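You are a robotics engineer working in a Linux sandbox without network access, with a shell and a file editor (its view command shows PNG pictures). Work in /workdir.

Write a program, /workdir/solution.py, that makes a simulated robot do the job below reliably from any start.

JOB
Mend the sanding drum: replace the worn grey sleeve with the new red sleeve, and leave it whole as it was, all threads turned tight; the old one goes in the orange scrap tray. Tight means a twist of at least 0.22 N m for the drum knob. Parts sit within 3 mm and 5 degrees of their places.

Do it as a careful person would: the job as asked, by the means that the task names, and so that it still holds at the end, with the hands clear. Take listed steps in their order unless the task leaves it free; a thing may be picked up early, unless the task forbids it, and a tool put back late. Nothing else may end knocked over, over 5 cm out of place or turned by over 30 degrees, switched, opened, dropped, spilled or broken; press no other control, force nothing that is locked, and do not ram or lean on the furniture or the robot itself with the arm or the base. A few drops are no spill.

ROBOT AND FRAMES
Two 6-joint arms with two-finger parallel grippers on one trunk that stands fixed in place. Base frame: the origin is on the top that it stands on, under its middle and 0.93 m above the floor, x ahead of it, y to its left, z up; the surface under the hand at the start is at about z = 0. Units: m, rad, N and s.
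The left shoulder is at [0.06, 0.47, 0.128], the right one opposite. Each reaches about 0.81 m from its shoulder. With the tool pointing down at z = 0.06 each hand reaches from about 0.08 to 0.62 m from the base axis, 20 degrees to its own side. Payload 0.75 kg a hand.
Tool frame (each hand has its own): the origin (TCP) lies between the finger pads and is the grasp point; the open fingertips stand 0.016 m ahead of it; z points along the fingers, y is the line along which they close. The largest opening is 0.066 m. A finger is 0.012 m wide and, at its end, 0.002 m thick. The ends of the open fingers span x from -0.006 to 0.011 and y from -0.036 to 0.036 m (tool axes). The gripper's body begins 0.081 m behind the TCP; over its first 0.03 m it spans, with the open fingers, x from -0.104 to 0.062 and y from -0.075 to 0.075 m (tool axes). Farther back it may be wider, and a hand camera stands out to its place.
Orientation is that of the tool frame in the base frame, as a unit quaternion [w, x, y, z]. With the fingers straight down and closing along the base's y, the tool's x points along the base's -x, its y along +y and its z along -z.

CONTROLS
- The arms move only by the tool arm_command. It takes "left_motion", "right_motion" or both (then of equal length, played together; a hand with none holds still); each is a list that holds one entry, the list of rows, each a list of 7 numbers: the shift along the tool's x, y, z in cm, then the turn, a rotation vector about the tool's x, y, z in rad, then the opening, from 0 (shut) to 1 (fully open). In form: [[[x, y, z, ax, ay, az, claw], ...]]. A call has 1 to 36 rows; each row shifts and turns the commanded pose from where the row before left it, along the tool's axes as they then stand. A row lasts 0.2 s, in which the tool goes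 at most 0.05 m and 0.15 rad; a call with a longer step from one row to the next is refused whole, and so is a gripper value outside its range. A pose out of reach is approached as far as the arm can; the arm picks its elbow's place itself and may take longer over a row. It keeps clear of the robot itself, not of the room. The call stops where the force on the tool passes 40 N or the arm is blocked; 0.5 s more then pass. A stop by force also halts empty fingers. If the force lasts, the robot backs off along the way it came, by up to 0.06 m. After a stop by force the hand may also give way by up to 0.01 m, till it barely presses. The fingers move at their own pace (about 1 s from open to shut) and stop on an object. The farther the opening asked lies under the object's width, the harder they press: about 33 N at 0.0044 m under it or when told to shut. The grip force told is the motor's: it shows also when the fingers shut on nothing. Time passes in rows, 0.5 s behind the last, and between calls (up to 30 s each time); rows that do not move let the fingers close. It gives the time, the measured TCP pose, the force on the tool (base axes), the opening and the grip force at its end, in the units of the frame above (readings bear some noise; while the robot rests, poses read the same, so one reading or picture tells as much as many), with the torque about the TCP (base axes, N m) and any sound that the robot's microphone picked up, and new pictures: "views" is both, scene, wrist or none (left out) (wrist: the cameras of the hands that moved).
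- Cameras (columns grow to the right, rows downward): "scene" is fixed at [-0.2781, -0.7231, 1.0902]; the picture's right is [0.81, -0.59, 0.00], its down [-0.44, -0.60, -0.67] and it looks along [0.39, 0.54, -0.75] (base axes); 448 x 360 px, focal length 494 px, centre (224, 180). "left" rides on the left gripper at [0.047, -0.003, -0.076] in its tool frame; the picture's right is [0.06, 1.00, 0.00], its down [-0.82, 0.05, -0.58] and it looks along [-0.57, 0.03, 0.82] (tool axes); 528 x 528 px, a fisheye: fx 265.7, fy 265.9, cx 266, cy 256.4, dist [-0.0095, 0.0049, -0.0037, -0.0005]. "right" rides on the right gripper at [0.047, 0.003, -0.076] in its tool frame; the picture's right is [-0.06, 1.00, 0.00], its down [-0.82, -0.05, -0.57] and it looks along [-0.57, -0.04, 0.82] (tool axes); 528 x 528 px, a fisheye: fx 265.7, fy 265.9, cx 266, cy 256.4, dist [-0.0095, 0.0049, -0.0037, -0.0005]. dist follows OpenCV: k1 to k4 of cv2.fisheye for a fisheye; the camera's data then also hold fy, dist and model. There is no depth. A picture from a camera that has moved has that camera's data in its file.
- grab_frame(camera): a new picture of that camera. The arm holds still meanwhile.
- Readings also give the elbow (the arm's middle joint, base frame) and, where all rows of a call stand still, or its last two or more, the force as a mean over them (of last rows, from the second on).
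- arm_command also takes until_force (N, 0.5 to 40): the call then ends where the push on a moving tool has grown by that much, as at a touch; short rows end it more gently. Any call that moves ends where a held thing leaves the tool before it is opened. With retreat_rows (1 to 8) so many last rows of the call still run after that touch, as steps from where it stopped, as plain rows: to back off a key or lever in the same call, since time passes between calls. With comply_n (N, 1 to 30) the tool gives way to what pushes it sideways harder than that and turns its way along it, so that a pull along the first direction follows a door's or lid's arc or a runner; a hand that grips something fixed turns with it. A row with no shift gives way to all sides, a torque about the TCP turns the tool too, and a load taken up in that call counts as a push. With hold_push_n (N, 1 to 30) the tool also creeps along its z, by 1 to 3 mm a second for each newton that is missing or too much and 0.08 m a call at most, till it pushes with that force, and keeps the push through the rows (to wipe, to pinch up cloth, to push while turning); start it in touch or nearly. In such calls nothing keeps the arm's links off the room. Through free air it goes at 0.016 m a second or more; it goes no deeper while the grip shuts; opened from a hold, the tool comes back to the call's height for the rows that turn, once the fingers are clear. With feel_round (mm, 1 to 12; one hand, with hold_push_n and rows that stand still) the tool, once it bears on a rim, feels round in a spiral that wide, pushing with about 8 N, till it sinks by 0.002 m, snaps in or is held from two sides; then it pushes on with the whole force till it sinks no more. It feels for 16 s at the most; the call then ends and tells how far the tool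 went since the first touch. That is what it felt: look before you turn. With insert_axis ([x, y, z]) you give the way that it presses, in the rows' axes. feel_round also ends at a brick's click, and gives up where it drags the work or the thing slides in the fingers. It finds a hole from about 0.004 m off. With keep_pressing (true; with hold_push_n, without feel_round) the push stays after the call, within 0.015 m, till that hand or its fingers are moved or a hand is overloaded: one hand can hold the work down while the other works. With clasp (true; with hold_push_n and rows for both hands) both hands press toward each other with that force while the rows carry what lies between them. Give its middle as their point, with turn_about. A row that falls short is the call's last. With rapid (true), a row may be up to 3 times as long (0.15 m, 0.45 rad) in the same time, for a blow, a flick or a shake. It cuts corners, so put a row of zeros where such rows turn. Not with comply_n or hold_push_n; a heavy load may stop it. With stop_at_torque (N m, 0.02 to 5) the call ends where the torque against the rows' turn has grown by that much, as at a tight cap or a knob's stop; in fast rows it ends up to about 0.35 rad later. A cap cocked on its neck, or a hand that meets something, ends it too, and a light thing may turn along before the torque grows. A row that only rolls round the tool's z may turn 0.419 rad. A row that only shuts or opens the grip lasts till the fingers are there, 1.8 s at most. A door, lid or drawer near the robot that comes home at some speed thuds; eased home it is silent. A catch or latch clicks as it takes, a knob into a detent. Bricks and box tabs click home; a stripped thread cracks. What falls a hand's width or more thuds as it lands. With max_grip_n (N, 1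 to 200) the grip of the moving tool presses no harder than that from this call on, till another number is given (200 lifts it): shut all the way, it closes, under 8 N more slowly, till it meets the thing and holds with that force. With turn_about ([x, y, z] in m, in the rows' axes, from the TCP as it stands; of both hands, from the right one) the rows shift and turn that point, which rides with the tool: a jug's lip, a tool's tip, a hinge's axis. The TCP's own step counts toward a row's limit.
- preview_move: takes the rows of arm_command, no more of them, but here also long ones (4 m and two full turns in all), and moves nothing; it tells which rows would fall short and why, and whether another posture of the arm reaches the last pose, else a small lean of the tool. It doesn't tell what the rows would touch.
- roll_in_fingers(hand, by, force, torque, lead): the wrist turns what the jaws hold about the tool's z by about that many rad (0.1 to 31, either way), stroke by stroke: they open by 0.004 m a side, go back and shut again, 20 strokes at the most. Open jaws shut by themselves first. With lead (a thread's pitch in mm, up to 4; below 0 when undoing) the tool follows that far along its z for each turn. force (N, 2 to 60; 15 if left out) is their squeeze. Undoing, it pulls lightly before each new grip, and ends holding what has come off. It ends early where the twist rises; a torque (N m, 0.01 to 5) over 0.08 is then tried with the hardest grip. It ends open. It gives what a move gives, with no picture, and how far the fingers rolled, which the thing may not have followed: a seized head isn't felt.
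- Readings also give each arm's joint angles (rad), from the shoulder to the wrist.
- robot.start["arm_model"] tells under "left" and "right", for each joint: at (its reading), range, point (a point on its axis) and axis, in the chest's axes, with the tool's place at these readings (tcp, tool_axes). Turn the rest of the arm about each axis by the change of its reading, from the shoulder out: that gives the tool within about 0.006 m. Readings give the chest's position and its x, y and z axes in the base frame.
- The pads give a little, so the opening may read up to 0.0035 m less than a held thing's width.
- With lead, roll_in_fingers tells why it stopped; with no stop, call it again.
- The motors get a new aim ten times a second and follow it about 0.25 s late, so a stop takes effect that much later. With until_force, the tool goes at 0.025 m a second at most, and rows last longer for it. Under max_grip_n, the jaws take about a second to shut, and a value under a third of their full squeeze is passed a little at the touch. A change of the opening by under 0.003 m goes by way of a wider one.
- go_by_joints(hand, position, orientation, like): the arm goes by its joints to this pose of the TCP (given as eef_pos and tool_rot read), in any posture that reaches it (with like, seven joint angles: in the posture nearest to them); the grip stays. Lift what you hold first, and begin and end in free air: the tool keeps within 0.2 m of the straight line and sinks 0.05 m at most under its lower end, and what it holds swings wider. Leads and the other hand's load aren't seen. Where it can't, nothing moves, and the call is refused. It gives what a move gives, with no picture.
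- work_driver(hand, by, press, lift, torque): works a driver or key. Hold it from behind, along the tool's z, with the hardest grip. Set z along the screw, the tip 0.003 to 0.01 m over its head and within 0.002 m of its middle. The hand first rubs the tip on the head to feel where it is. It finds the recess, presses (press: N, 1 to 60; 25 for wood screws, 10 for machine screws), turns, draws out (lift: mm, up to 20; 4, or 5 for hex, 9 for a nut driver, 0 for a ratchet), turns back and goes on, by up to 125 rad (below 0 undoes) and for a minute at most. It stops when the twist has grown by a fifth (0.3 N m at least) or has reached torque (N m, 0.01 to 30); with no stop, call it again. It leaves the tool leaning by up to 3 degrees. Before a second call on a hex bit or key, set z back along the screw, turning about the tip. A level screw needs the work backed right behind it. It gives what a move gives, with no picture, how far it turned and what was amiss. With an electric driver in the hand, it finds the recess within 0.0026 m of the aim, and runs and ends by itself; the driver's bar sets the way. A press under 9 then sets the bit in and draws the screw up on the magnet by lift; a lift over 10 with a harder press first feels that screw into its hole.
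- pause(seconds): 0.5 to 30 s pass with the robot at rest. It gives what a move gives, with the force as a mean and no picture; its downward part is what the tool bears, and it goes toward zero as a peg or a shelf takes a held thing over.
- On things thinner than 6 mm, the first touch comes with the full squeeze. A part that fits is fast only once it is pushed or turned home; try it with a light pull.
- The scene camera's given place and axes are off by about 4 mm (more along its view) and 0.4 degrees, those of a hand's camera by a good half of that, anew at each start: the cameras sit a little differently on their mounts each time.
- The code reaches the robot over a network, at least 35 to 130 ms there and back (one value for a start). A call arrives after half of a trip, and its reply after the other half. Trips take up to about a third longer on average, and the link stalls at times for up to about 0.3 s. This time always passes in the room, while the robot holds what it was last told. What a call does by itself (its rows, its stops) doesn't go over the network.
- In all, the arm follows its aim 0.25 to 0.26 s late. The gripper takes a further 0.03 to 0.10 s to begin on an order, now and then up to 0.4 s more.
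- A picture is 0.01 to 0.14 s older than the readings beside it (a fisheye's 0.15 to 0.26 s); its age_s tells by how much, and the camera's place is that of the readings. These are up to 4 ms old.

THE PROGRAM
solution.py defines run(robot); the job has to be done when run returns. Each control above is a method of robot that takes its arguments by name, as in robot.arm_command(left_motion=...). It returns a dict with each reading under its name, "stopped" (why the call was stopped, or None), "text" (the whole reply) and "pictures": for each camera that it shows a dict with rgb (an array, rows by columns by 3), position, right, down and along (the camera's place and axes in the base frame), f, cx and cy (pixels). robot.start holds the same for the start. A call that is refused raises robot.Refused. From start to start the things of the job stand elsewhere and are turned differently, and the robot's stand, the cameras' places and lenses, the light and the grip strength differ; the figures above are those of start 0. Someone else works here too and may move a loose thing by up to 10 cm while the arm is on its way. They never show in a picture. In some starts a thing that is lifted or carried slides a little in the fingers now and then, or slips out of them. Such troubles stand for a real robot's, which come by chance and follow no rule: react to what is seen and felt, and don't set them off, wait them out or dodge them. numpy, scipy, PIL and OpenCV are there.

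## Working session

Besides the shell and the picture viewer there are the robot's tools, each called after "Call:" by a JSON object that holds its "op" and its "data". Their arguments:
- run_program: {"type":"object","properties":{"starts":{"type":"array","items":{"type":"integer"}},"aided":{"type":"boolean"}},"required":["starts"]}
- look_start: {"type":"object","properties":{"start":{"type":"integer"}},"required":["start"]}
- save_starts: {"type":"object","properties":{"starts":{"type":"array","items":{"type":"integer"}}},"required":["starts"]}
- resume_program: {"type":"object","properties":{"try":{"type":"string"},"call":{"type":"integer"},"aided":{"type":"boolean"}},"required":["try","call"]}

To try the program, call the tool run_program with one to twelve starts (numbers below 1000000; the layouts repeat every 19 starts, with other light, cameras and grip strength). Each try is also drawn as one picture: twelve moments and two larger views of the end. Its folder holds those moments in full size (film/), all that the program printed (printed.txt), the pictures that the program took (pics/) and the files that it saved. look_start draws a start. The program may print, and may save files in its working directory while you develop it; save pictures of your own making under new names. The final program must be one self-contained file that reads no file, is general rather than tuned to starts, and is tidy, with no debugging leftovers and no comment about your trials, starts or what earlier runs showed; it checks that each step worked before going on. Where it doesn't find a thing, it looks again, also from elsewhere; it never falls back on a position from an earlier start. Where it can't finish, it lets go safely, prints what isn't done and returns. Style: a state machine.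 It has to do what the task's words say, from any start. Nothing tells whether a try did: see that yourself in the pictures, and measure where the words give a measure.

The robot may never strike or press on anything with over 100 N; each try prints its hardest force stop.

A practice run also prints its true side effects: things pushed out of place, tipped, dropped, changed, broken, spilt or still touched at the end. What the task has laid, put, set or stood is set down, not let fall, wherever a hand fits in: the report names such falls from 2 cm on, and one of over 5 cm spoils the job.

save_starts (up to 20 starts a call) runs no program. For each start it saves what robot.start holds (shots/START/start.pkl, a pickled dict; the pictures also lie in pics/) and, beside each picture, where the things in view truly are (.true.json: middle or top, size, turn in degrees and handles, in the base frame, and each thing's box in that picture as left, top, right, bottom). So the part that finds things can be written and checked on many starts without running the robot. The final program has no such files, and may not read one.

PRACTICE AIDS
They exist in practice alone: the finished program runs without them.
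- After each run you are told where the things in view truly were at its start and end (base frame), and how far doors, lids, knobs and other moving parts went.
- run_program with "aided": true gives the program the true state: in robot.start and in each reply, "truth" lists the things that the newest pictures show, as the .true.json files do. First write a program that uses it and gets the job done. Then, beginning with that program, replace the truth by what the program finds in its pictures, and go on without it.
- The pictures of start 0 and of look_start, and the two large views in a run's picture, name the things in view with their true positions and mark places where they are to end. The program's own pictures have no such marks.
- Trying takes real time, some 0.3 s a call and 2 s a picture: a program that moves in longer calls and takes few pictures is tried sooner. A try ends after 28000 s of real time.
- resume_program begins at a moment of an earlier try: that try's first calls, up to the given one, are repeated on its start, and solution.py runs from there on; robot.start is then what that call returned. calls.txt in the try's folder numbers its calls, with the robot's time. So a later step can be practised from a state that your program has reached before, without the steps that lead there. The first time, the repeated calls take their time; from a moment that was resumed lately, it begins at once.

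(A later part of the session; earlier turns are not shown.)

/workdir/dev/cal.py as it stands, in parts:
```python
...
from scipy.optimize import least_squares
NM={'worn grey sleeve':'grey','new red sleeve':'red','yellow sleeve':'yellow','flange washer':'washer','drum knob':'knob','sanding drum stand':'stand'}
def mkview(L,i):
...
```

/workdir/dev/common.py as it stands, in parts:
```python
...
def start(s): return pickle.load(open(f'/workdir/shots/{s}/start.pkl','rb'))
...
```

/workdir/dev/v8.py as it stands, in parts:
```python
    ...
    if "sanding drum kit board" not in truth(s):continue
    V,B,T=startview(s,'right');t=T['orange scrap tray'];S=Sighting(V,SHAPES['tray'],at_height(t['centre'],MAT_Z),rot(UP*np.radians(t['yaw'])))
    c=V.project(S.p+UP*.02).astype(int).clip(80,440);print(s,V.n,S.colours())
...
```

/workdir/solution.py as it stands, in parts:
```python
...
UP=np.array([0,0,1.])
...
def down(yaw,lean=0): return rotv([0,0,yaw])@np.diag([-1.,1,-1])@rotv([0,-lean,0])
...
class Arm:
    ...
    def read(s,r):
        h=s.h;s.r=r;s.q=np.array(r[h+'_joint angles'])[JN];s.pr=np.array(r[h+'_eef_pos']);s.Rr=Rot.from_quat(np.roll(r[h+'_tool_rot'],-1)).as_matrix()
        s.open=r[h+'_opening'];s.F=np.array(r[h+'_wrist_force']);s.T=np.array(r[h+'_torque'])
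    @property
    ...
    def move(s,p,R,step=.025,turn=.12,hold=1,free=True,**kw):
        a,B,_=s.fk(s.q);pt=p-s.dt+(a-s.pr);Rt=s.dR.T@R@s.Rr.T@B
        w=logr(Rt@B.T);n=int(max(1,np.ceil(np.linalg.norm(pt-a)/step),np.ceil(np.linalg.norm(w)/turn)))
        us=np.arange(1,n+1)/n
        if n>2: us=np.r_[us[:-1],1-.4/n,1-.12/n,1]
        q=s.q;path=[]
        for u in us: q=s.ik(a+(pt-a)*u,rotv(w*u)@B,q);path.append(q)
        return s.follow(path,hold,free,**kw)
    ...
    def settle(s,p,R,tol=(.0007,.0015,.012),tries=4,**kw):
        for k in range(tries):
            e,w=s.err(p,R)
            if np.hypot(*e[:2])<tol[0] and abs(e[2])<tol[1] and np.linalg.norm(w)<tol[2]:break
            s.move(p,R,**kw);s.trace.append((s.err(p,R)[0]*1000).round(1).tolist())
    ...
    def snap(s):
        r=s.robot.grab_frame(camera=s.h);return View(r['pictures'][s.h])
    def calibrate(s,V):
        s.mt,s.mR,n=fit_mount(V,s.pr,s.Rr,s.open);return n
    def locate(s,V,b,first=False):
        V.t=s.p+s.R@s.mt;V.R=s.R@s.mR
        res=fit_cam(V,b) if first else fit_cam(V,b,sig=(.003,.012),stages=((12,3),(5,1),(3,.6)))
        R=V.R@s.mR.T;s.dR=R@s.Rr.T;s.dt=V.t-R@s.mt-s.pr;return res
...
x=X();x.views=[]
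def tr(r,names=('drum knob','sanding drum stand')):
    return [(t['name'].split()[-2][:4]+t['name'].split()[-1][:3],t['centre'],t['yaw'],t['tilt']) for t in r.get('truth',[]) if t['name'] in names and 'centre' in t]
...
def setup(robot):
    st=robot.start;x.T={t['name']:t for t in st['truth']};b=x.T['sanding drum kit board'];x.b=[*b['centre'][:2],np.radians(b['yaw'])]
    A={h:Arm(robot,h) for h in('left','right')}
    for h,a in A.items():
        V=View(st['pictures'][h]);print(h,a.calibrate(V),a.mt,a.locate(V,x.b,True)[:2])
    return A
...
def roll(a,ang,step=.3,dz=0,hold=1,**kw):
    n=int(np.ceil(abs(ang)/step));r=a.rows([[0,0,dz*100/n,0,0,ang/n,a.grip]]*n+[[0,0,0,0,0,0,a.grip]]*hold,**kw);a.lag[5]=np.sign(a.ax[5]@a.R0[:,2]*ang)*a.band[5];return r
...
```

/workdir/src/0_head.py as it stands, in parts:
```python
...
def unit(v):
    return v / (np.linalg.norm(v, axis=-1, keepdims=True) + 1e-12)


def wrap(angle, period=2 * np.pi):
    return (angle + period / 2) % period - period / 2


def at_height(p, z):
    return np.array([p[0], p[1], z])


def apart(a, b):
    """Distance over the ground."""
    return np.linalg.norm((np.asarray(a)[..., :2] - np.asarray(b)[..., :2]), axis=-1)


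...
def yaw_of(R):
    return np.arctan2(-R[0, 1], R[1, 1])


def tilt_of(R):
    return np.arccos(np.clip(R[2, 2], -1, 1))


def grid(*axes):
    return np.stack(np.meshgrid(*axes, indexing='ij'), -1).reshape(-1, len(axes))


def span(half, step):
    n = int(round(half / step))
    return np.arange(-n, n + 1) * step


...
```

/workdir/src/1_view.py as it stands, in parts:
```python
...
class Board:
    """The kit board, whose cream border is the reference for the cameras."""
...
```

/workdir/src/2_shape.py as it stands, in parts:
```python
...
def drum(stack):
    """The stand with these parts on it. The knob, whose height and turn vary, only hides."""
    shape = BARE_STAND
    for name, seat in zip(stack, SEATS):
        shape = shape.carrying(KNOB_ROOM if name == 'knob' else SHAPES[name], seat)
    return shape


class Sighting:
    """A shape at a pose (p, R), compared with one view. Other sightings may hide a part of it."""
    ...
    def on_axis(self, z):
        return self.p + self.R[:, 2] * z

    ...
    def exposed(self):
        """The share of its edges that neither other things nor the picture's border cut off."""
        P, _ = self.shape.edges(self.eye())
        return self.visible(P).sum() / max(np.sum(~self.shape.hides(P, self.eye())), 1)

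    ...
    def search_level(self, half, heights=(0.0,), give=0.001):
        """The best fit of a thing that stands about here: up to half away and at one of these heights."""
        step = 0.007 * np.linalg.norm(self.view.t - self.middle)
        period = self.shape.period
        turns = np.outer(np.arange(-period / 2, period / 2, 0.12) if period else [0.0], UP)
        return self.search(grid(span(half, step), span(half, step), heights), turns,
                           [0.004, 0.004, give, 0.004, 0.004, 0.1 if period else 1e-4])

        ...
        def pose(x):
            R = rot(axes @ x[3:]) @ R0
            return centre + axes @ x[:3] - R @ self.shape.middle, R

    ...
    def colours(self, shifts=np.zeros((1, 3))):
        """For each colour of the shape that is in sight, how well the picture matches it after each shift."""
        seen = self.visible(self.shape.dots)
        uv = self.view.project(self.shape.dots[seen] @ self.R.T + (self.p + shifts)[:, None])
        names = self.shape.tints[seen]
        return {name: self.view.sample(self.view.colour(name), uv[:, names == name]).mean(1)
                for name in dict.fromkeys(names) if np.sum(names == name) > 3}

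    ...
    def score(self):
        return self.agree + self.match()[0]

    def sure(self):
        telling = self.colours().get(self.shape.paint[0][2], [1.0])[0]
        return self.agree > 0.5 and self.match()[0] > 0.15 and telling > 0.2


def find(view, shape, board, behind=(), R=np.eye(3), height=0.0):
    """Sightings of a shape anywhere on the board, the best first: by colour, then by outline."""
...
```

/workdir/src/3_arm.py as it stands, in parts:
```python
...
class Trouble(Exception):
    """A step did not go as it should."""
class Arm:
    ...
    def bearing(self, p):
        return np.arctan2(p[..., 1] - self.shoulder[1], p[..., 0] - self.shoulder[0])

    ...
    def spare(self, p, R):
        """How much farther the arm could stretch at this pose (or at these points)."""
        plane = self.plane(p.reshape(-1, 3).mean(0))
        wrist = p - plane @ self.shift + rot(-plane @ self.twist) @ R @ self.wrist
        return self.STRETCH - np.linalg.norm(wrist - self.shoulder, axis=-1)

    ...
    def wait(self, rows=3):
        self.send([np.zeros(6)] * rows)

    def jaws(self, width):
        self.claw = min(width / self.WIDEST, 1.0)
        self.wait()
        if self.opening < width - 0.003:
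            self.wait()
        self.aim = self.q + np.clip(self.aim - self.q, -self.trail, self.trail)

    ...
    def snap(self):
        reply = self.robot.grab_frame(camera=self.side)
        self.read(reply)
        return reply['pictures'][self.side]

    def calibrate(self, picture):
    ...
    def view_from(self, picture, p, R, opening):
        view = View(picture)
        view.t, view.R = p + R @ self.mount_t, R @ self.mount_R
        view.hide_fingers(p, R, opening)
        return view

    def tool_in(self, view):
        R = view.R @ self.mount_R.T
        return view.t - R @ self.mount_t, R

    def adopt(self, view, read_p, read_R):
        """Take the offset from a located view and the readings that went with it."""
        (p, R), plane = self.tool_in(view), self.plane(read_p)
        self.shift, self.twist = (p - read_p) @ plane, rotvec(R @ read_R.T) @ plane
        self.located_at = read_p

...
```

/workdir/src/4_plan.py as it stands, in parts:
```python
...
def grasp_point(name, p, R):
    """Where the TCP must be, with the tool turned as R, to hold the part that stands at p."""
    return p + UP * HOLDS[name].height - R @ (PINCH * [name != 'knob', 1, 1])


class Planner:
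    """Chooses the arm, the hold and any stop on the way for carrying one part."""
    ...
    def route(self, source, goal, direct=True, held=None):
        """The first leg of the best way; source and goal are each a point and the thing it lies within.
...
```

```bash
cd /workdir && cat > src/5_job.py <<'E'


# ---------------------------------------------------------------- the job

HOME = np.array([0.33, 0.45, 0.29])     # of the left hand; the right one's is opposite
FIRST_LOOKS = ((0.26, 0.16), (0.34, 0.13))
FURTHER_LOOKS = ((0.2, 0.3), (0.42, 0.3))

SPANNER = 0.0375                        # opening that drives the knob's flats without dragging the stand
STROKE_START = 2.43                     # last joint's angle that leaves room for five sixths of a turn
LOOSE_RISE = 0.0063                     # the knob stands this far over its seat in its last turn of thread
TIGHT_PEAK, TIGHT_LASTING = 0.6, 0.28   # twist read as the wrist stops, and after the pads have settled
MOST_TROUBLES = 12


class Job:
    """The state machine. A state is a method that does one step, checks it and returns the next state."""

    def __init__(self, robot):
        self.robot = robot
        self.arms = [Arm(robot, side) for side in ('left', 'right')]
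        self.arm = self.arms[0]         # the arm at work
        self.board = None
        self.things = {}                # pose of the stand, the tray and each part that is off the stand
        self.stack = self.wanted = None  # parts on the stand from below: now, and at the end
        self.part = self.leg = None     # what is being carried, and how
        self.grip = None                # its pose in the tool frame while the fingers hold it
        self.threaded, self.tight = True, False
        self.strokes = self.steps = self.troubles = 0

    def run(self):
        state = self.find_board
        while state:
            try:
                state = state()
            except (Trouble, self.robot.Refused) as trouble:
                print(f'Trouble in {state.__name__}: {trouble}')
                self.troubles += 1
                state = self.recover if self.troubles <= MOST_TROUBLES else self.give_up

    # ------------------------------------------------------------ moving about

    def travel(self, arm, p, R):
        """Up to the height of travel, across, and down to the pose."""
        poses = [(at_height(arm.p, TRAVEL_Z), arm.R)] if arm.p[2] < TRAVEL_Z - 0.01 else []
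        poses += [(at_height(p, TRAVEL_Z), R)] if p[2] < TRAVEL_Z else []
        arm.move(*poses, (p, R), step=0.012 if self.grip and arm is self.arm else 0.03)

    def go_home(self, arm):
        home = HOME * [1, arm.sign, 1]
        if np.linalg.norm(arm.p - home) > 0.03:
            self.travel(arm, home, down(0))

    def use(self, arm):
        """Put this arm to work, and the other out of its way."""
        self.go_home(self.arms[arm is self.arms[0]])
        self.arm = arm

    def pose_to_put(self, p, R):
        """The tool's pose near R that sets the held part upright on the point p."""
        local_p, local_R = self.grip
        axis = R @ local_R[:, 2]
        R = rot(unit(np.cross(axis, UP)) * np.arccos(np.clip(axis[2], -1, 1))) @ R
        return p - R @ local_p, R

    def let_go(self):
        self.arm.jaws(HOLDS[self.part].opening)
        self.grip = None

    # ------------------------------------------------------------ seeing

    def look(self):
        return self.arm.look(self.board)

    def shape(self, name):
        return drum(self.stack) if name == 'stand' and self.stack is not None else SHAPES[name]

    def expect(self, view, name, front=()):
        """The thing at its last known pose, with what may hide it."""
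        if name != 'stand' and 'stand' in self.things:
            front = [*front, self.expect(view, 'stand')]
        return Sighting(view, self.shape(name), *self.things.get(name, (np.zeros(3), np.eye(3))), front)

    def search(self, view, name, front=()):
        """The thing anywhere on the board where no other thing is, or None."""
        behind = self.expect(view, name, front).behind
        taken = [(p, 0.07 if key == 'stand' else 0.035) for key, (p, _) in self.things.items()
                 if key != name and 'tray' not in (key, name)]
        for fit in find(view, SHAPES[name], self.board, behind):
            if fit.sure() and all(apart(fit.p, p) > room for p, room in taken):
                return Sighting(view, self.shape(name), fit.p, fit.R, behind).search_level(0.006, (0, 0.004))
        return None

    def sight(self, view, name, front=(), half=0.015):
        """The thing where it was or wherever it has gone to; its pose is noted."""
        expected = self.expect(view, name, front)
        fit = expected.search_level(half)
        if apart(fit.p, expected.p) > 0.6 * half:
            fit = fit.search_level(0.015)
        if not fit.sure():
            fit = self.search(view, name, front)
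        if fit is None or not fit.sure():
            raise Trouble(f'the {name} is not where it was')
        self.things[name] = at_height(fit.p, expected.p[2]), rot(UP * np.arctan2(fit.R[1, 0], fit.R[0, 0]))
        return fit

    def anything_moved(self, view, near, front=()):
        """Look at the things around a point; tells whether one has left its place."""
        moved = False
        for name, (p, _) in list(self.things.items()):
            if apart(p, near) < 0.2 and self.expect(view, name, front).exposed() > 0.6:
                moved |= apart(self.sight(view, name, front).p, p) > 0.015
        return moved

    def knob_on(self, stand):
        """The knob on the stand, and how far it stands over its seat; None if it is not there."""
        guess = Sighting(stand.view, SHAPES['knob'], stand.on_axis(SEATS[3] + 0.004))
        fit = guess.search(grid(span(0.001, 0.0005), span(0.001, 0.0005), span(0.006, 0.0015)),
                           np.outer(span(0.5, 0.1), UP), [0.0005, 0.0005, 0.004, 0.01, 0.01, 0.1])
        return (fit, fit.p[2] - stand.p[2] - SEATS[3]) if fit.sure() else (None, None)

    def sight_part(self, view, half):
        """Where the part to be taken stands, on the board or on the stand, and how it is turned."""
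        if self.part not in self.stack:
            fit = self.sight(view, self.part, half=half)
            return fit.p, fit.R
        stand = self.sight(view, 'stand', half=half)
        if self.part != 'knob':
            return stand.on_axis(SEATS[self.stack.index(self.part)]), np.eye(3)
        knob, rise = self.knob_on(stand)
        if knob is None:
            raise Trouble('the knob is not on the stand')
        return stand.on_axis(SEATS[3] + rise), knob.R

    def see_held(self, view):
        """The part in the fingers; its pose in the tool frame is noted."""
        arm, shape = self.arm, SHAPES[self.part]
        if abs(arm.opening - HOLDS[self.part].width) > 0.007:
            raise Trouble(f'the {self.part} has left the fingers')
        guess = Sighting(view, shape, arm.p + arm.R @ self.grip[0], arm.R @ self.grip[1])
        sight_axes = arm.R @ rot([0, -0.46, 0])
        for far in (1, 2.5):
            shifts = grid(span(0.007 * far, 0.0006), span(0.0006, 0.0006), span(0.008 * far, 0.002))
            fit = guess.search(shifts @ sight_axes.T, np.outer(span(0.24 * far, 0.06), arm.R[:, 1]),
                               [0.004, 0.001, 0.004, 0.02, 0.15, 0.1 if shape.period else 1e-4], arm.R)
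            if fit.agree > 0.62:
                self.grip = (fit.p - arm.p) @ arm.R, arm.R.T @ fit.R
                return fit
        raise Trouble(f'the {self.part} does not sit right in the fingers')

    def held_over_stand(self):
        """The stand, and where the held part's underside is from the middle of the stand's foot."""
        view = self.look()
        held = self.see_held(view)
        stand = self.sight(view, 'stand', [held], half=0.006)
        height = held.p[2] - stand.p[2]
        return stand, held.p - stand.on_axis(height) + UP * height

    # ------------------------------------------------------------ states: finding things

    def find_board(self):
        """Look from above with both hands, and fix the board where the two arms agree it is."""
        shots = []
        for arm in self.arms:
            arm.calibrate(self.robot.start['pictures'][arm.side])
        for looks in (FIRST_LOOKS, FURTHER_LOOKS):
            for arm in self.arms:
                self.use(arm)
                arm.jaws(arm.WIDEST)
                for x, y in looks:
                    self.travel(arm, np.array([x, y * arm.sign, HOME[2]]), down(0))
                    picture = arm.snap()
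                    arm.calibrate(picture)
                    shots.append((arm, picture, arm.read_p, arm.read_R, arm.opening))

            def locate_all(board):
                views = [arm.view_from(*shot) for arm, *shot in shots]
                return np.array([board.locate(view, 0.07) for view in views]), views, board

            boards = [board for arm, *shot in shots for board in Board.search(arm.view_from(*shot))[:2]]
            counts, views, board = max(map(locate_all, boards), key=lambda found: found[0].sum())
            good = np.flatnonzero(counts > 140)
            if {shots[k][0] for k in good} == set(self.arms):
                break
        else:
            raise Trouble('the kit board is not in sight')
        seen = np.array([complex(*shots[k][0].tool_in(views[k])[0][:2]) for k in good])
        read = np.array([complex(*shots[k][2][:2]) for k in good])
        turn = np.angle(np.vdot(seen - seen.mean(), read - read.mean()))
        centre = read.mean() + (complex(*board.p[:2]) - seen.mean()) * np.exp(1j * turn)
        counts, views, self.board = locate_all(Board(centre.real, centre.imag, board.yaw + turn))
        for k in good[np.argsort(counts[good])]:
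            shots[k][0].adopt(views[k], *shots[k][2:4])
        return self.survey

    def overviews(self):
        """Views from above the board's middle, its near side and its far side, by each hand in turn."""
        for x, y in ((-0.01, 0.15), (0.09, 0.17), (-0.08, 0.1), (0.02, 0.3)):
            for arm in sorted(self.arms, key=lambda arm: arm is not self.arm):
                self.use(arm)
                p = at_height(self.board.p + [x, y * arm.sign, 0], HOME[2])
                self.travel(arm, np.maximum(p, [0.19, -1, 0]), down(0))
                yield self.look()

    def read_stack(self, stand):
        """Which parts are on the stand, judged among the stacks that can be there now."""
        if self.stack is None:
            stacks = [[*pair, 'washer'] for pair in (('grey', 'yellow'), ('yellow', 'grey'))]
        else:
            below = [name for name in self.stack if name != self.part]
            level = len(below)
            fits_on = self.part in (SLEEVES if level < 2 else self.wanted[level:level + 1])
            stacks = [stack[:3] for stack in [below] + [below + [self.part]] * fits_on]
        fits = [Sighting(stand.view, drum(stack), stand.p).search_level(0.003) for stack in stacks]
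        fit, stack = max(zip(fits, stacks), key=lambda pair: pair[0].score())
        if len(stack) == 3:
            covered = Sighting(stand.view, drum(stack + ['knob']), stand.p).search_level(0.003)
            if self.knob_on(covered)[0]:
                return stack + ['knob']
        return stack

    def survey(self):
        """Find the stand, what is on it, the tray and all loose parts."""
        self.things, stack = {}, None
        for view in self.overviews():
            if stack is None:
                known, self.stack = self.stack, None
                stand = self.search(view, 'stand')
                self.stack = known
                if stand is None or not 0.08 < apart(stand.p, view.t) < 0.25 or stand.exposed() < 0.9:
                    continue
                self.things['stand'] = at_height(stand.p, MAT_Z), np.eye(3)
                stack = self.stack = self.read_stack(stand)
                self.wanted = self.wanted or [name.replace('grey', 'red') for name in stack[:3]] + ['knob']
            missing = [name for name in SHAPES if name not in self.things and name not in stack]
            for name in missing:
                fit = self.search(view, name)
                if fit and fit.exposed() > 0.8:
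                    self.things[name] = at_height(fit.p, MAT_Z), fit.R
            if all(name in self.things for name in missing):
                return self.plan
        raise Trouble('not all things are in sight')

    # ------------------------------------------------------------ states: carrying parts

    def scrapped(self):
        tray_p, tray_R = self.things['tray']
        return 'grey' in self.things and np.all(np.abs((self.things['grey'][0] - tray_p) @ tray_R)[:2] < [0.04, 0.03])

    def place_of(self, name):
        """A part's place, and the thing that it lies within."""
        if name in self.stack:
            return self.things['stand'][0] + UP * SEATS[self.stack.index(name)], 'stand'
        return self.things[name][0], None

    def plan(self):
        """Choose the next part and its way: down to the worn sleeve, that into the tray, then up again."""
        self.steps += 1
        if self.steps > 60:
            return self.give_up
        level = len(self.stack)
        in_order = self.stack == self.wanted[:level]
        if not self.grip:
            if not in_order:
                self.part = self.stack[-1]
            elif not self.scrapped():
                self.part = 'grey'
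            elif level < len(self.wanted):
                self.part = self.wanted[level]
            elif self.tight:
                return self.inspect
            else:
                self.part = 'knob'
        name = self.part
        if name == 'grey':
            goal = self.things['tray'][0], 'tray'
        else:
            goal = self.things['stand'][0] + UP * SEATS[self.wanted.index(name)], 'stand'
        direct = name == 'grey' or (in_order and self.scrapped() and self.wanted.index(name) in (level, level - 1))
        planner = Planner(self.arms, self.board, self.things, name)
        if self.grip:
            self.leg = planner.route(goal, goal, direct, (self.arm, self.leg.lean))
            return self.deliver
        self.leg = planner.route(self.place_of(name), goal, direct)
        self.use(self.leg.arm)
        self.strokes = 0
        if name == 'knob' and name in self.stack:
            return self.screw if in_order else self.unscrew
        return self.fetch

    def come_over(self, R):
        """Bring the open hand high over the part; tells whether all is still where it was."""
        self.arm.jaws(HOLDS[self.part].opening)
        place = self.place_of(self.part)[0]
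        self.travel(self.arm, at_height(grasp_point(self.part, place, R), TRAVEL_Z), R)
        return not self.anything_moved(self.look(), place)

    def close_in(self, R):
        """Lower the open fingers to just over the part, look again, and go down round it."""
        arm, name = self.arm, self.part
        place = self.place_of(name)[0]
        over = UP * (SHAPES[name].height - HOLDS[name].height + 0.013 + 0.008 * (name == 'knob' and name in self.stack))
        arm.move((grasp_point(name, place, R) + over, R))
        p, turned = self.sight_part(self.look(), 0.008)
        if apart(p, place) > 0.015:
            raise Trouble(f'the {name} has moved')
        if name == 'knob':
            R = self.square_to(turned, R)
        goal = grasp_point(name, p, R)
        arm.settle(goal + over - UP * 0.002, R, within=0.002, tries=3)
        arm.move((goal, R), step=0.006)
        arm.settle(goal, R, within=0.001)
        if abs(arm.p[2] - goal[2]) > 0.004:
            raise Trouble(f'the fingers do not get down round the {name}')
        return p, turned

    @staticmethod
    def square_to(knob_R, R):
        """The tool's turn near R at which the fingers meet two flats of the knob."""
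        return rot(UP * wrap(np.arctan2(knob_R[1, 0], knob_R[0, 0]) - yaw_of(R), np.pi / 3)) @ R

    def take_hold(self, p, turned):
        """Shut the fingers on the part that stands at p."""
        arm = self.arm
        arm.jaws(0)
        if abs(arm.opening - HOLDS[self.part].width) > 0.004:
            raise Trouble(f'the fingers have missed the {self.part}')
        local_p = (p - arm.p) @ arm.R
        local_R = arm.R.T @ turned
        self.grip = local_p - [0, (local_p + local_R @ SHAPES[self.part].middle)[1], 0], local_R

    def fetch(self):
        R = down(self.leg.yaw_from, self.leg.lean)
        if not self.come_over(R):
            return self.plan
        self.take_hold(*self.close_in(R))
        return self.lift

    def lift(self):
        """Raise the part straight up, off the stand or the board, and see that it has come along."""
        arm, name = self.arm, self.part
        on_stand = name in self.stack
        top = MAT_Z + (CORE_TOP if name in SLEEVES else STUD_TOP) + 0.01 if on_stand else MAT_Z + 0.015
        R = arm.R
        arm.move((at_height(arm.p, top - (R @ self.grip[0])[2]), R), step=0.005)
        held = self.see_held(self.look())
        if held.p[2] < top - 0.007:
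            raise Trouble(f'the {name} does not come up')
        if on_stand:
            self.stack = self.stack[:-1]
            self.tight = False
        self.things.pop(name, None)
        return self.deliver

    def target(self):
        to = self.leg.to
        return self.things[to][0] + UP * 0.004 * (to == 'tray') if isinstance(to, str) else to

    def deliver(self):
        """Carry the part to high over its place, and see that the place is as it was."""
        place = self.target()
        p, R = self.pose_to_put(place, down(self.leg.yaw_to, self.leg.lean))
        if self.part == 'knob' and self.bound_for('stand'):
            p, R = self.pose_to_put(place, down(self.arm.bearing(place) + STROKE_START))
        self.travel(self.arm, at_height(p, TRAVEL_Z), R)
        view = self.look()
        if self.anything_moved(view, place, [self.see_held(view)]):
            return self.plan
        self.put_R = R
        return self.fit if self.bound_for('stand') else self.set_down

    def bound_for(self, name):
        return isinstance(self.leg.to, str) and self.leg.to == name

    def set_down(self):
        """Stand the part on the board or in the tray, and see that it stands there."""
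        arm, name, place = self.arm, self.part, self.target()
        arm.move(self.pose_to_put(place + UP * 0.012, self.put_R), step=0.012)
        self.see_held(self.look())
        arm.settle(*self.pose_to_put(place + UP * 0.008, self.put_R), within=0.004, tries=2)
        p, R = self.pose_to_put(place, self.put_R)
        arm.move((at_height(arm.p, p[2] - 0.001), R), step=0.003, touching=True)
        self.things[name] = at_height(arm.p + arm.R @ self.grip[0], place[2]), np.eye(3)
        self.let_go()
        arm.move((arm.p + UP * 0.06, arm.R), step=0.012)
        self.sight(self.look(), name, half=0.008)
        return self.plan

    def fit(self):
        """Line the part up with the stand's axis and slide it down to its seat."""
        arm, name = self.arm, self.part
        entry = CORE_TOP if name in SLEEVES else STUD_TOP
        within = 0.0013 if name in SLEEVES else 0.0007
        hover = self.pose_to_put(self.things['stand'][0] + UP * (entry + 0.005), self.put_R)
        for _ in range(5):
            arm.move((hover[0] + UP * 0.002, hover[1]), step=0.008)
            for _ in range(4):
                arm.settle(*hover, within=within)
                stand, offset = self.held_over_stand()
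                hover = self.pose_to_put(stand.on_axis(entry + 0.003), self.put_R)
                upright = tilt_of(arm.R @ self.grip[1]) < 0.04 or arm.spare(*hover) < 0
                if np.hypot(*offset[:2]) < 1.3 * within and offset[2] < entry + 0.006 and upright:
                    break
            arm.move((at_height(arm.p, hover[0][2] - 0.0105), hover[1]), step=0.002, touching=True)
            stand, offset = self.held_over_stand()
            if offset[2] < entry - (0.002 if name == 'knob' else 0.0035):
                break
        else:
            raise Trouble(f'the {name} does not go onto the stand')
        if name == 'knob':
            self.stack = self.stack + [name]
            self.strokes = 0
            return self.screw
        seat = SEATS[len(self.stack)]
        for _ in range(3):
            arm.move(self.pose_to_put(stand.on_axis(seat - 0.001), self.put_R), step=0.004, touching=True)
            stand, offset = self.held_over_stand()
            if offset[2] < seat + 0.002:
                break
        else:
            raise Trouble(f'the {name} does not go down to its seat')
        self.stack = self.stack + [name]
        self.let_go()
        arm.move((at_height(arm.p, TRAVEL_Z), arm.R), step=0.012)
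        self.sight(self.look(), 'stand', half=0.006)
        return self.plan

    # ------------------------------------------------------------ states: the knob

    def reach_knob(self, way):
        """Set the open fingers round the knob, wound back to turn it that way; returns its place and rise."""
        arm = self.arm
        self.strokes += 1
        if self.strokes > 20:
            raise Trouble('the knob turns without end')
        stand_p = self.things['stand'][0]
        if apart(arm.p, stand_p) > 0.008 or arm.p[2] > MAT_Z + SEATS[3] + 0.045:
            while not self.come_over(down(0)):
                pass
            arm.roll(arm.q[5] - way * STROKE_START)
            p, turned = self.close_in(down(yaw_of(arm.R)))
        else:
            self.let_go()
            arm.roll(arm.q[5] - way * STROKE_START)
            p, turned = self.sight_part(self.look(), 0.005)
            R = self.square_to(turned, down(yaw_of(arm.R)))
            arm.settle(grasp_point('knob', p, R), R, within=0.0008)
        return p, turned, p[2] - MAT_Z - SEATS[3]

    def unscrew(self):
        """One stroke that undoes the knob; at the thread's end with a firm hold and a try to lift it."""
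        arm = self.arm
        p, turned, rise = self.reach_knob(-1)
        last = rise > LOOSE_RISE or self.strokes > 7
        if last:
            self.take_hold(p, turned)
        else:
            arm.jaws(SPANNER)
        stopped = arm.roll(arm.q[5] - arm.ROLL_LIMIT, step=0.3, stop_at_torque=0.7)
        if stopped:
            raise Trouble(f'the knob does not turn: {stopped}')
        if last:
            low = arm.p, arm.R
            arm.move((arm.p + UP * 0.008, arm.R), step=0.002, touching=True)
            self.stack = self.stack[:3]
            offset = self.held_over_stand()[1]
            self.stack = self.stack + ['knob']
            if offset[2] > SEATS[3] + 0.0115:
                return self.lift
            arm.move(low, step=0.002)
        return self.unscrew

    def screw(self):
        """One stroke that runs the knob down; till the thread has taken, with a firm hold and a light push."""
        arm = self.arm
        if not self.grip or arm.q[5] < 0:
            p, turned, rise = self.reach_knob(1)
            if rise > LOOSE_RISE:
                self.take_hold(p, turned)
                arm.move((arm.p - UP * 0.003, arm.R), step=0.002, touching=True)
            else:
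                arm.jaws(SPANNER)
        for _ in range(6):
            if not arm.roll(arm.q[5] + arm.ROLL_LIMIT, step=0.3, stop_at_torque=0.22):
                return self.screw
            if arm.torque > 0.2:
                return self.tighten
        raise Trouble('the knob keeps catching')

    def tighten(self):
        """Turn the seated knob on in small steps till the twist is well over what is asked."""
        arm = self.arm
        p, turned, rise = self.reach_knob(1)
        if rise > 0.003:
            return self.screw
        self.take_hold(p, turned)
        width = arm.opening
        while arm.q[5] > 0.2 - arm.ROLL_LIMIT and not self.tight:
            if arm.roll(0.12, step=0.06):
                raise Trouble('the wrist is stopped')
            first, slipping = arm.torque, arm.opening > width + 0.002
            if first > TIGHT_PEAK or slipping:
                arm.wait(12)
                self.tight = arm.torque > TIGHT_LASTING or first > 1.25 * TIGHT_PEAK or slipping and first > 0.4
                if slipping:
                    break
        self.let_go()
        return self.plan if self.tight else self.tighten

    # ------------------------------------------------------------ states: the end

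    def inspect(self):
        """See that the drum is whole with its knob down, and that the worn sleeve is in the tray."""
        arm = self.arm
        arm.move((at_height(arm.p, TRAVEL_Z), arm.R), step=0.012)
        knob, rise = self.knob_on(self.sight(self.look(), 'stand'))
        if knob is None or rise > 0.0025:
            self.tight = False
            raise Trouble('the knob is not down on its seat')
        for view in self.overviews():
            if min(self.expect(view, name).exposed() for name in ('tray', 'grey')) > 0.8:
                self.sight(view, 'tray')
                self.sight(view, 'grey')
                break
        return self.finish if self.scrapped() else self.plan

    def finish(self):
        for arm in self.arms:
            self.go_home(arm)
        print('Done: the drum has its new sleeve, the knob is tight and the worn sleeve is in the tray.')

    def recover(self):
        """Get clear, and take stock anew."""
        if self.board is None:
            return self.find_board
        arm = self.arm
        if self.grip:
            try:
                self.see_held(self.look())
                if self.part not in self.stack:
                    return self.plan
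            except Trouble:
                pass
        if self.part:
            self.let_go()
        arm.move((at_height(arm.p, max(arm.p[2], TRAVEL_Z)), arm.R), step=0.012)
        arm.jaws(arm.WIDEST)
        return self.survey

    def give_up(self):
        print('Not done.')


def run(robot):
    Job(robot).run()
E
cat > dev/hook.py <<'E'


# ---- dev hook
import pickle,time as _time,traceback,builtins
np.set_printoptions(linewidth=220,suppress=True,precision=4)
_f=open('log.txt','w');_L=dict(views=[]);_T={};_t0=_time.time();_now=[0]
_NM={'worn grey sleeve':'grey','new red sleeve':'red','yellow sleeve':'yellow','flange washer':'washer','drum knob':'knob','sanding drum stand':'stand','orange scrap tray':'tray','sanding drum kit board':'board'}
def note(*a): _f.write(' '.join(str(i) for i in a)+'\n');_f.flush()
def print(*a): note('##',*a);builtins.print(*[str(x)[:150] for x in a])
def mm(v): return (np.asarray(v)*1000).round(1).tolist()
def _wrap(cls,name,after,before=None):
    f=getattr(cls,name)
    def g(self,*a,**k):
        if before:before(self,*a,**k)
        r=f(self,*a,**k);after(self,r,*a,**k);return r
    g.__name__=name;setattr(cls,name,g)
def _read(self,r,reply):
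    _now[0]=reply['time'];self.F=reply[self.side+'_wrist_force']
    if reply.get('stopped'):note('   STOP',reply['stopped'][:130],self.F,round(self.torque,2))
    if reply.get('truth'):
        self.truth=reply['truth']
        for t in reply['truth']:
            k=_NM.get(t['name'])
            if k:
                o=_T.get(k);_T[k]=t
                if o and (np.linalg.norm(np.subtract(o['centre'],t['centre']))>.012 or abs(o['tilt']-t['tilt'])>8) and not(_J[0] and _J[0].part==k and _J[0].grip):note('   TRUTH',k,o['centre'],o['tilt'],'->',t['centre'],t['tilt'])
    for w in('sound','heard','microphone'):
        for l in reply.get('text','').split('\n'):
            if w in l:note('   SOUND',l[:120])
_J=[None]
_wrap(Arm,'read',_read)
def _loc(self,n,view,doubt): view.n=n
_wrap(Board,'locate',_loc)
def _look(self,V,board):
    J=_J[0];_L['views'].append(dict(h=self.side,pic=V.lens,R=V.R,t=V.t,p=self.p,Rt=self.R,open=self.opening,truth=list(_T.values()),things=dict(J.things),stack=J.stack,grip=J.grip,part=J.part,tag=J.tag,mat=V.mat));_L['b']=[*board.p[:2],board.yaw]
    V.i=len(_L['views'])-1
    note(f'  [{V.i}] t{_now[0]:.0f}',self.side[0],'n',V.n,'p',mm(self.p),'ax',np.degrees(self.R[:2,2]).round(1),'yaw',round(np.degrees(yaw_of(self.R))),'off',mm(self.shift),np.degrees(self.twist).round(1),'o',self.opening,'F',self.F,'elb',self.q[2])
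_wrap(Arm,'look',_look)
def _true(k):
    t=_T.get(k);b=_T.get('board');J=_J[0]
    if not t or not b:return None
    Q=rot(UP*wrap(J.board.yaw-np.radians(b['yaw']),np.pi));return Q@(np.array(t['centre'])-at_height(b['centre'],0))+at_height(J.board.p,0)
def _desc(k,f):
    if f is None:return f'{k} None'
    c=_true(k);e='' if c is None else f"err {mm(f.on_axis({'stand':.0675,'tray':.014}.get(k,f.shape.height/2))-c)} T{_T[k]['centre']} {_T[k]['yaw']} tilt {_T[k]['tilt']}"
    return f"{k} {f.agree:.2f} { {str(a):round(float(b[0]),2) for a,b in f.colours().items()} } x{f.exposed():.2f} {mm(f.p)} tilt {np.degrees(tilt_of(f.R)):.0f} {e}"
_wrap(Job,'sight',lambda s,f,v,k,*a,**kw:note('      sight',_desc(k,f)))
_wrap(Job,'search',lambda s,f,v,k,*a,**kw:note('      SEARCH',_desc(k,f)))
_wrap(Job,'see_held',lambda s,f,v:note('      held',_desc(s.part,f),'in tool',mm(s.grip[0])))
_wrap(Job,'knob_on',lambda s,r,st:note('      on',_desc('knob',r[0]),'rise',r[1] and mm(r[1])))
_wrap(Job,'held_over_stand',lambda s,r:note('      offset',mm(r[1])))
_wrap(Job,'read_stack',lambda s,r,st:note('      stack',r))
_wrap(Planner,'route',lambda s,L,*a,**k:note('      leg',s.name,L.arm.side,f'c{L.cost:.1f} lean {L.lean}',np.degrees([L.yaw_from,L.yaw_to]).round(),L.to))
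_wrap(Arm,'roll',lambda s,r,a,**k:note('      roll',round(a,2),'j6',s.q[5],'T',round(s.torque,2),'o',s.opening,'p',mm(s.p)))
_wrap(Arm,'jaws',lambda s,r,w:note('      jaws',w,s.opening,'p',mm(s.p)))
_wrap(Arm,'wait',lambda s,r,n=3:n>3 and note('      wait T',round(s.torque,2)))
def _state(name):
    f=getattr(Job,name)
    def g(self):
        self.tag=name;note(f'== {name} {self.part} t={_now[0]:.0f} real={_time.time()-_t0:.0f}');return f(self)
    g.__name__=name;setattr(Job,name,g)
for _n in 'find_board survey plan fetch lift deliver set_down fit unscrew screw tighten inspect finish recover give_up'.split()+[n for n in ('right_up',) if hasattr(Job,n)]:_state(_n)
def run(robot):
    J=Job(robot);_J[0]=J
    try:J.run()
    except Exception:note(traceback.format_exc());builtins.print(traceback.format_exc()[-600:])
    finally:
        _L['mounts']={a.side:(a.mount_t,a.mount_R) for a in J.arms};pickle.dump(_L,open('log.pkl','wb'))
E
cat > mk.sh <<'E'
#!/bin/bash
cd /workdir; cat src/[0-9]*.py > solution.py; [ "$1" = dev ] && cat dev/hook.py >> solution.py; python -c "import ast;ast.parse(open('solution.py').read())"; wc -l solution.py
E
chmod +x mk.sh; ./mk.sh dev
```

```text
1483 solution.py
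```

Call:
{"op": "run_program", "data": {"starts": [7], "aided": true}}

```text
start 7: the program ran to its end; ended at 7 s after 4 calls; force stops 0; side effects: none; picture: runs/014_start7/film.png
truly, at the start (base frame, m): sanding drum stand middle [0.273, 0.013, 0.079], turned -82.0 degrees; new red sleeve middle [0.212, 0.158, 0.03], turned -149.0 degrees; yellow sleeve middle [0.273, 0.013, 0.104], turned -82.0 degrees; flange washer middle [0.273, 0.013, 0.129], turned -82.0 degrees; drum knob middle [0.273, 0.013, 0.146], turned -82.0 degrees; worn grey sleeve middle [0.273, 0.013, 0.066], turned -82.0 degrees; scrap top [0.264, -0.173, 0.015], turned -88.0 degrees; orange scrap tray middle [0.264, -0.173, 0.025], turned -88.0 degrees; sanding drum kit board middle [0.305, 0.049, 0.006], turned -88.0 degrees; sanding drum leaflet middle [0.614, -0.033, 0.133], turned -82.0 degrees
truly, at the end (base frame, m): sanding drum stand middle [0.273, 0.013, 0.079], turned -82.0 degrees; new red sleeve middle [0.212, 0.158, 0.03], turned -149.0 degrees; yellow sleeve middle [0.273, 0.013, 0.104], turned -82.0 degrees; flange washer middle [0.273, 0.013, 0.129], turned -82.0 degrees; drum knob middle [0.273, 0.013, 0.146], turned -82.0 degrees; worn grey sleeve middle [0.273, 0.013, 0.066], turned -82.0 degrees; scrap top [0.264, -0.173, 0.015], turned -88.0 degrees; long cardboard box middle [0.34, -0.68, 0.1], turned -178.0 degrees; sanding drum kit board middle [0.305, 0.049, 0.006], turned -88.0 degrees; orange scrap tray middle [0.264, -0.173, 0.025], turned -88.0 degrees; sanding drum leaflet middle [0.614, -0.033, 0.133], turned -82.0 degrees
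:.0f} real={_time.time()-_t0:.0f}');return f(self)
                                                                                                    ~^^^^^^
  File "solution.py", line 1032, in find_board
    picture = arm.snap()
  File "solution.py", line 724, in snap
    self.read(reply)
    ~~~~~~~~~^^^^^^^
  File "solution.py", line 1430, in g
    r=f(self,*a,**k);after(self,r,*a,**k);return r
  File "solution.py", line 579, in read
    self.q = np.array(reply[self.side + '_joint angles'])[self.JOINTS]
                      ~~~~~^^^^^^^^^^^^^^^^^^^^^^^^^^^^^
KeyError: 'left_joint angles'
```

```bash
cd /workdir && python - <<'E'
s=open('src/3_arm.py').read()
s=s.replace('''        reply = self.robot.grab_frame(camera=self.side)
        self.read(reply)
        return reply['pictures'][self.side]
''','''        return self.robot.grab_frame(camera=self.side)['pictures'][self.side]
''')
open('src/3_arm.py','w').write(s)
s=open('dev/hook.py').read()
s=s.replace('''    if reply.get('truth'):
        self.truth=reply['truth']
''','''    _truth(reply)
def _truth(reply):
    if reply.get('truth'):
''')
s=s.replace("_wrap(Arm,'read',_read)","""_wrap(Arm,'read',_read)
def _snap(self):
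    r=self.robot.grab_frame(camera=self.side);_truth(r);return r['pictures'][self.side]
Arm.snap=_snap""")
open('dev/hook.py','w').write(s)
E
./mk.sh dev
```

```text
1485 solution.py
```

Call:
{"op": "run_program", "data": {"starts": [7], "aided": true}}

```text
start 7: the program ran to its end; ended at 923 s after 396 calls; force stops 0; side effects: none; picture: runs/015_start7/film.png
truly, at the start (base frame, m): sanding drum stand middle [0.273, 0.013, 0.079], turned -82.0 degrees; new red sleeve middle [0.212, 0.158, 0.03], turned -149.0 degrees; yellow sleeve middle [0.273, 0.013, 0.104], turned -82.0 degrees; flange washer middle [0.273, 0.013, 0.129], turned -82.0 degrees; drum knob middle [0.273, 0.013, 0.146], turned -82.0 degrees; worn grey sleeve middle [0.273, 0.013, 0.066], turned -82.0 degrees; scrap top [0.264, -0.173, 0.015], turned -88.0 degrees; orange scrap tray middle [0.264, -0.173, 0.025], turned -88.0 degrees; sanding drum kit board middle [0.305, 0.049, 0.006], turned -88.0 degrees; sanding drum leaflet middle [0.614, -0.033, 0.133], turned -82.0 degrees
truly, at the end (base frame, m): sanding drum stand middle [0.273, 0.013, 0.079], turned -81.0 degrees; new red sleeve middle [0.212, 0.158, 0.03], turned -149.0 degrees; yellow sleeve middle [0.215, 0.265, 0.03], turned -81.0 degrees; flange washer middle [0.397, 0.194, 0.017], turned -81.0 degrees; drum knob middle [0.297, 0.209, 0.023], turned -122.0 degrees; worn grey sleeve middle [0.263, -0.172, 0.034], turned -80.0 degrees; scrap top [0.264, -0.173, 0.015], turned -88.0 degrees; sanding drum kit board middle [0.305, 0.049, 0.006], turned -88.0 degrees; orange scrap tray middle [0.264, -0.173, 0.025], turned -88.0 degrees
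Trouble in fetch: the red is not where it was
Trouble in fetch: the grey is not where it was
Trouble in fetch: the grey is not where it was
Trouble in fetch: the grey is not where it was
Trouble in fetch: the grey is not where it was
Trouble in fetch: the grey is not where it was
Trouble in fetch: the grey is not where it was
Trouble in fetch: the grey is not where it was
Trouble in fetch: the grey is not where it was
Trouble in fetch: the grey is not where it was
Trouble in fetch: the grey is not where it was
Trouble in fetch: the grey is not where it was
Trouble in fetch: the grey is not where it was
Not done.
```

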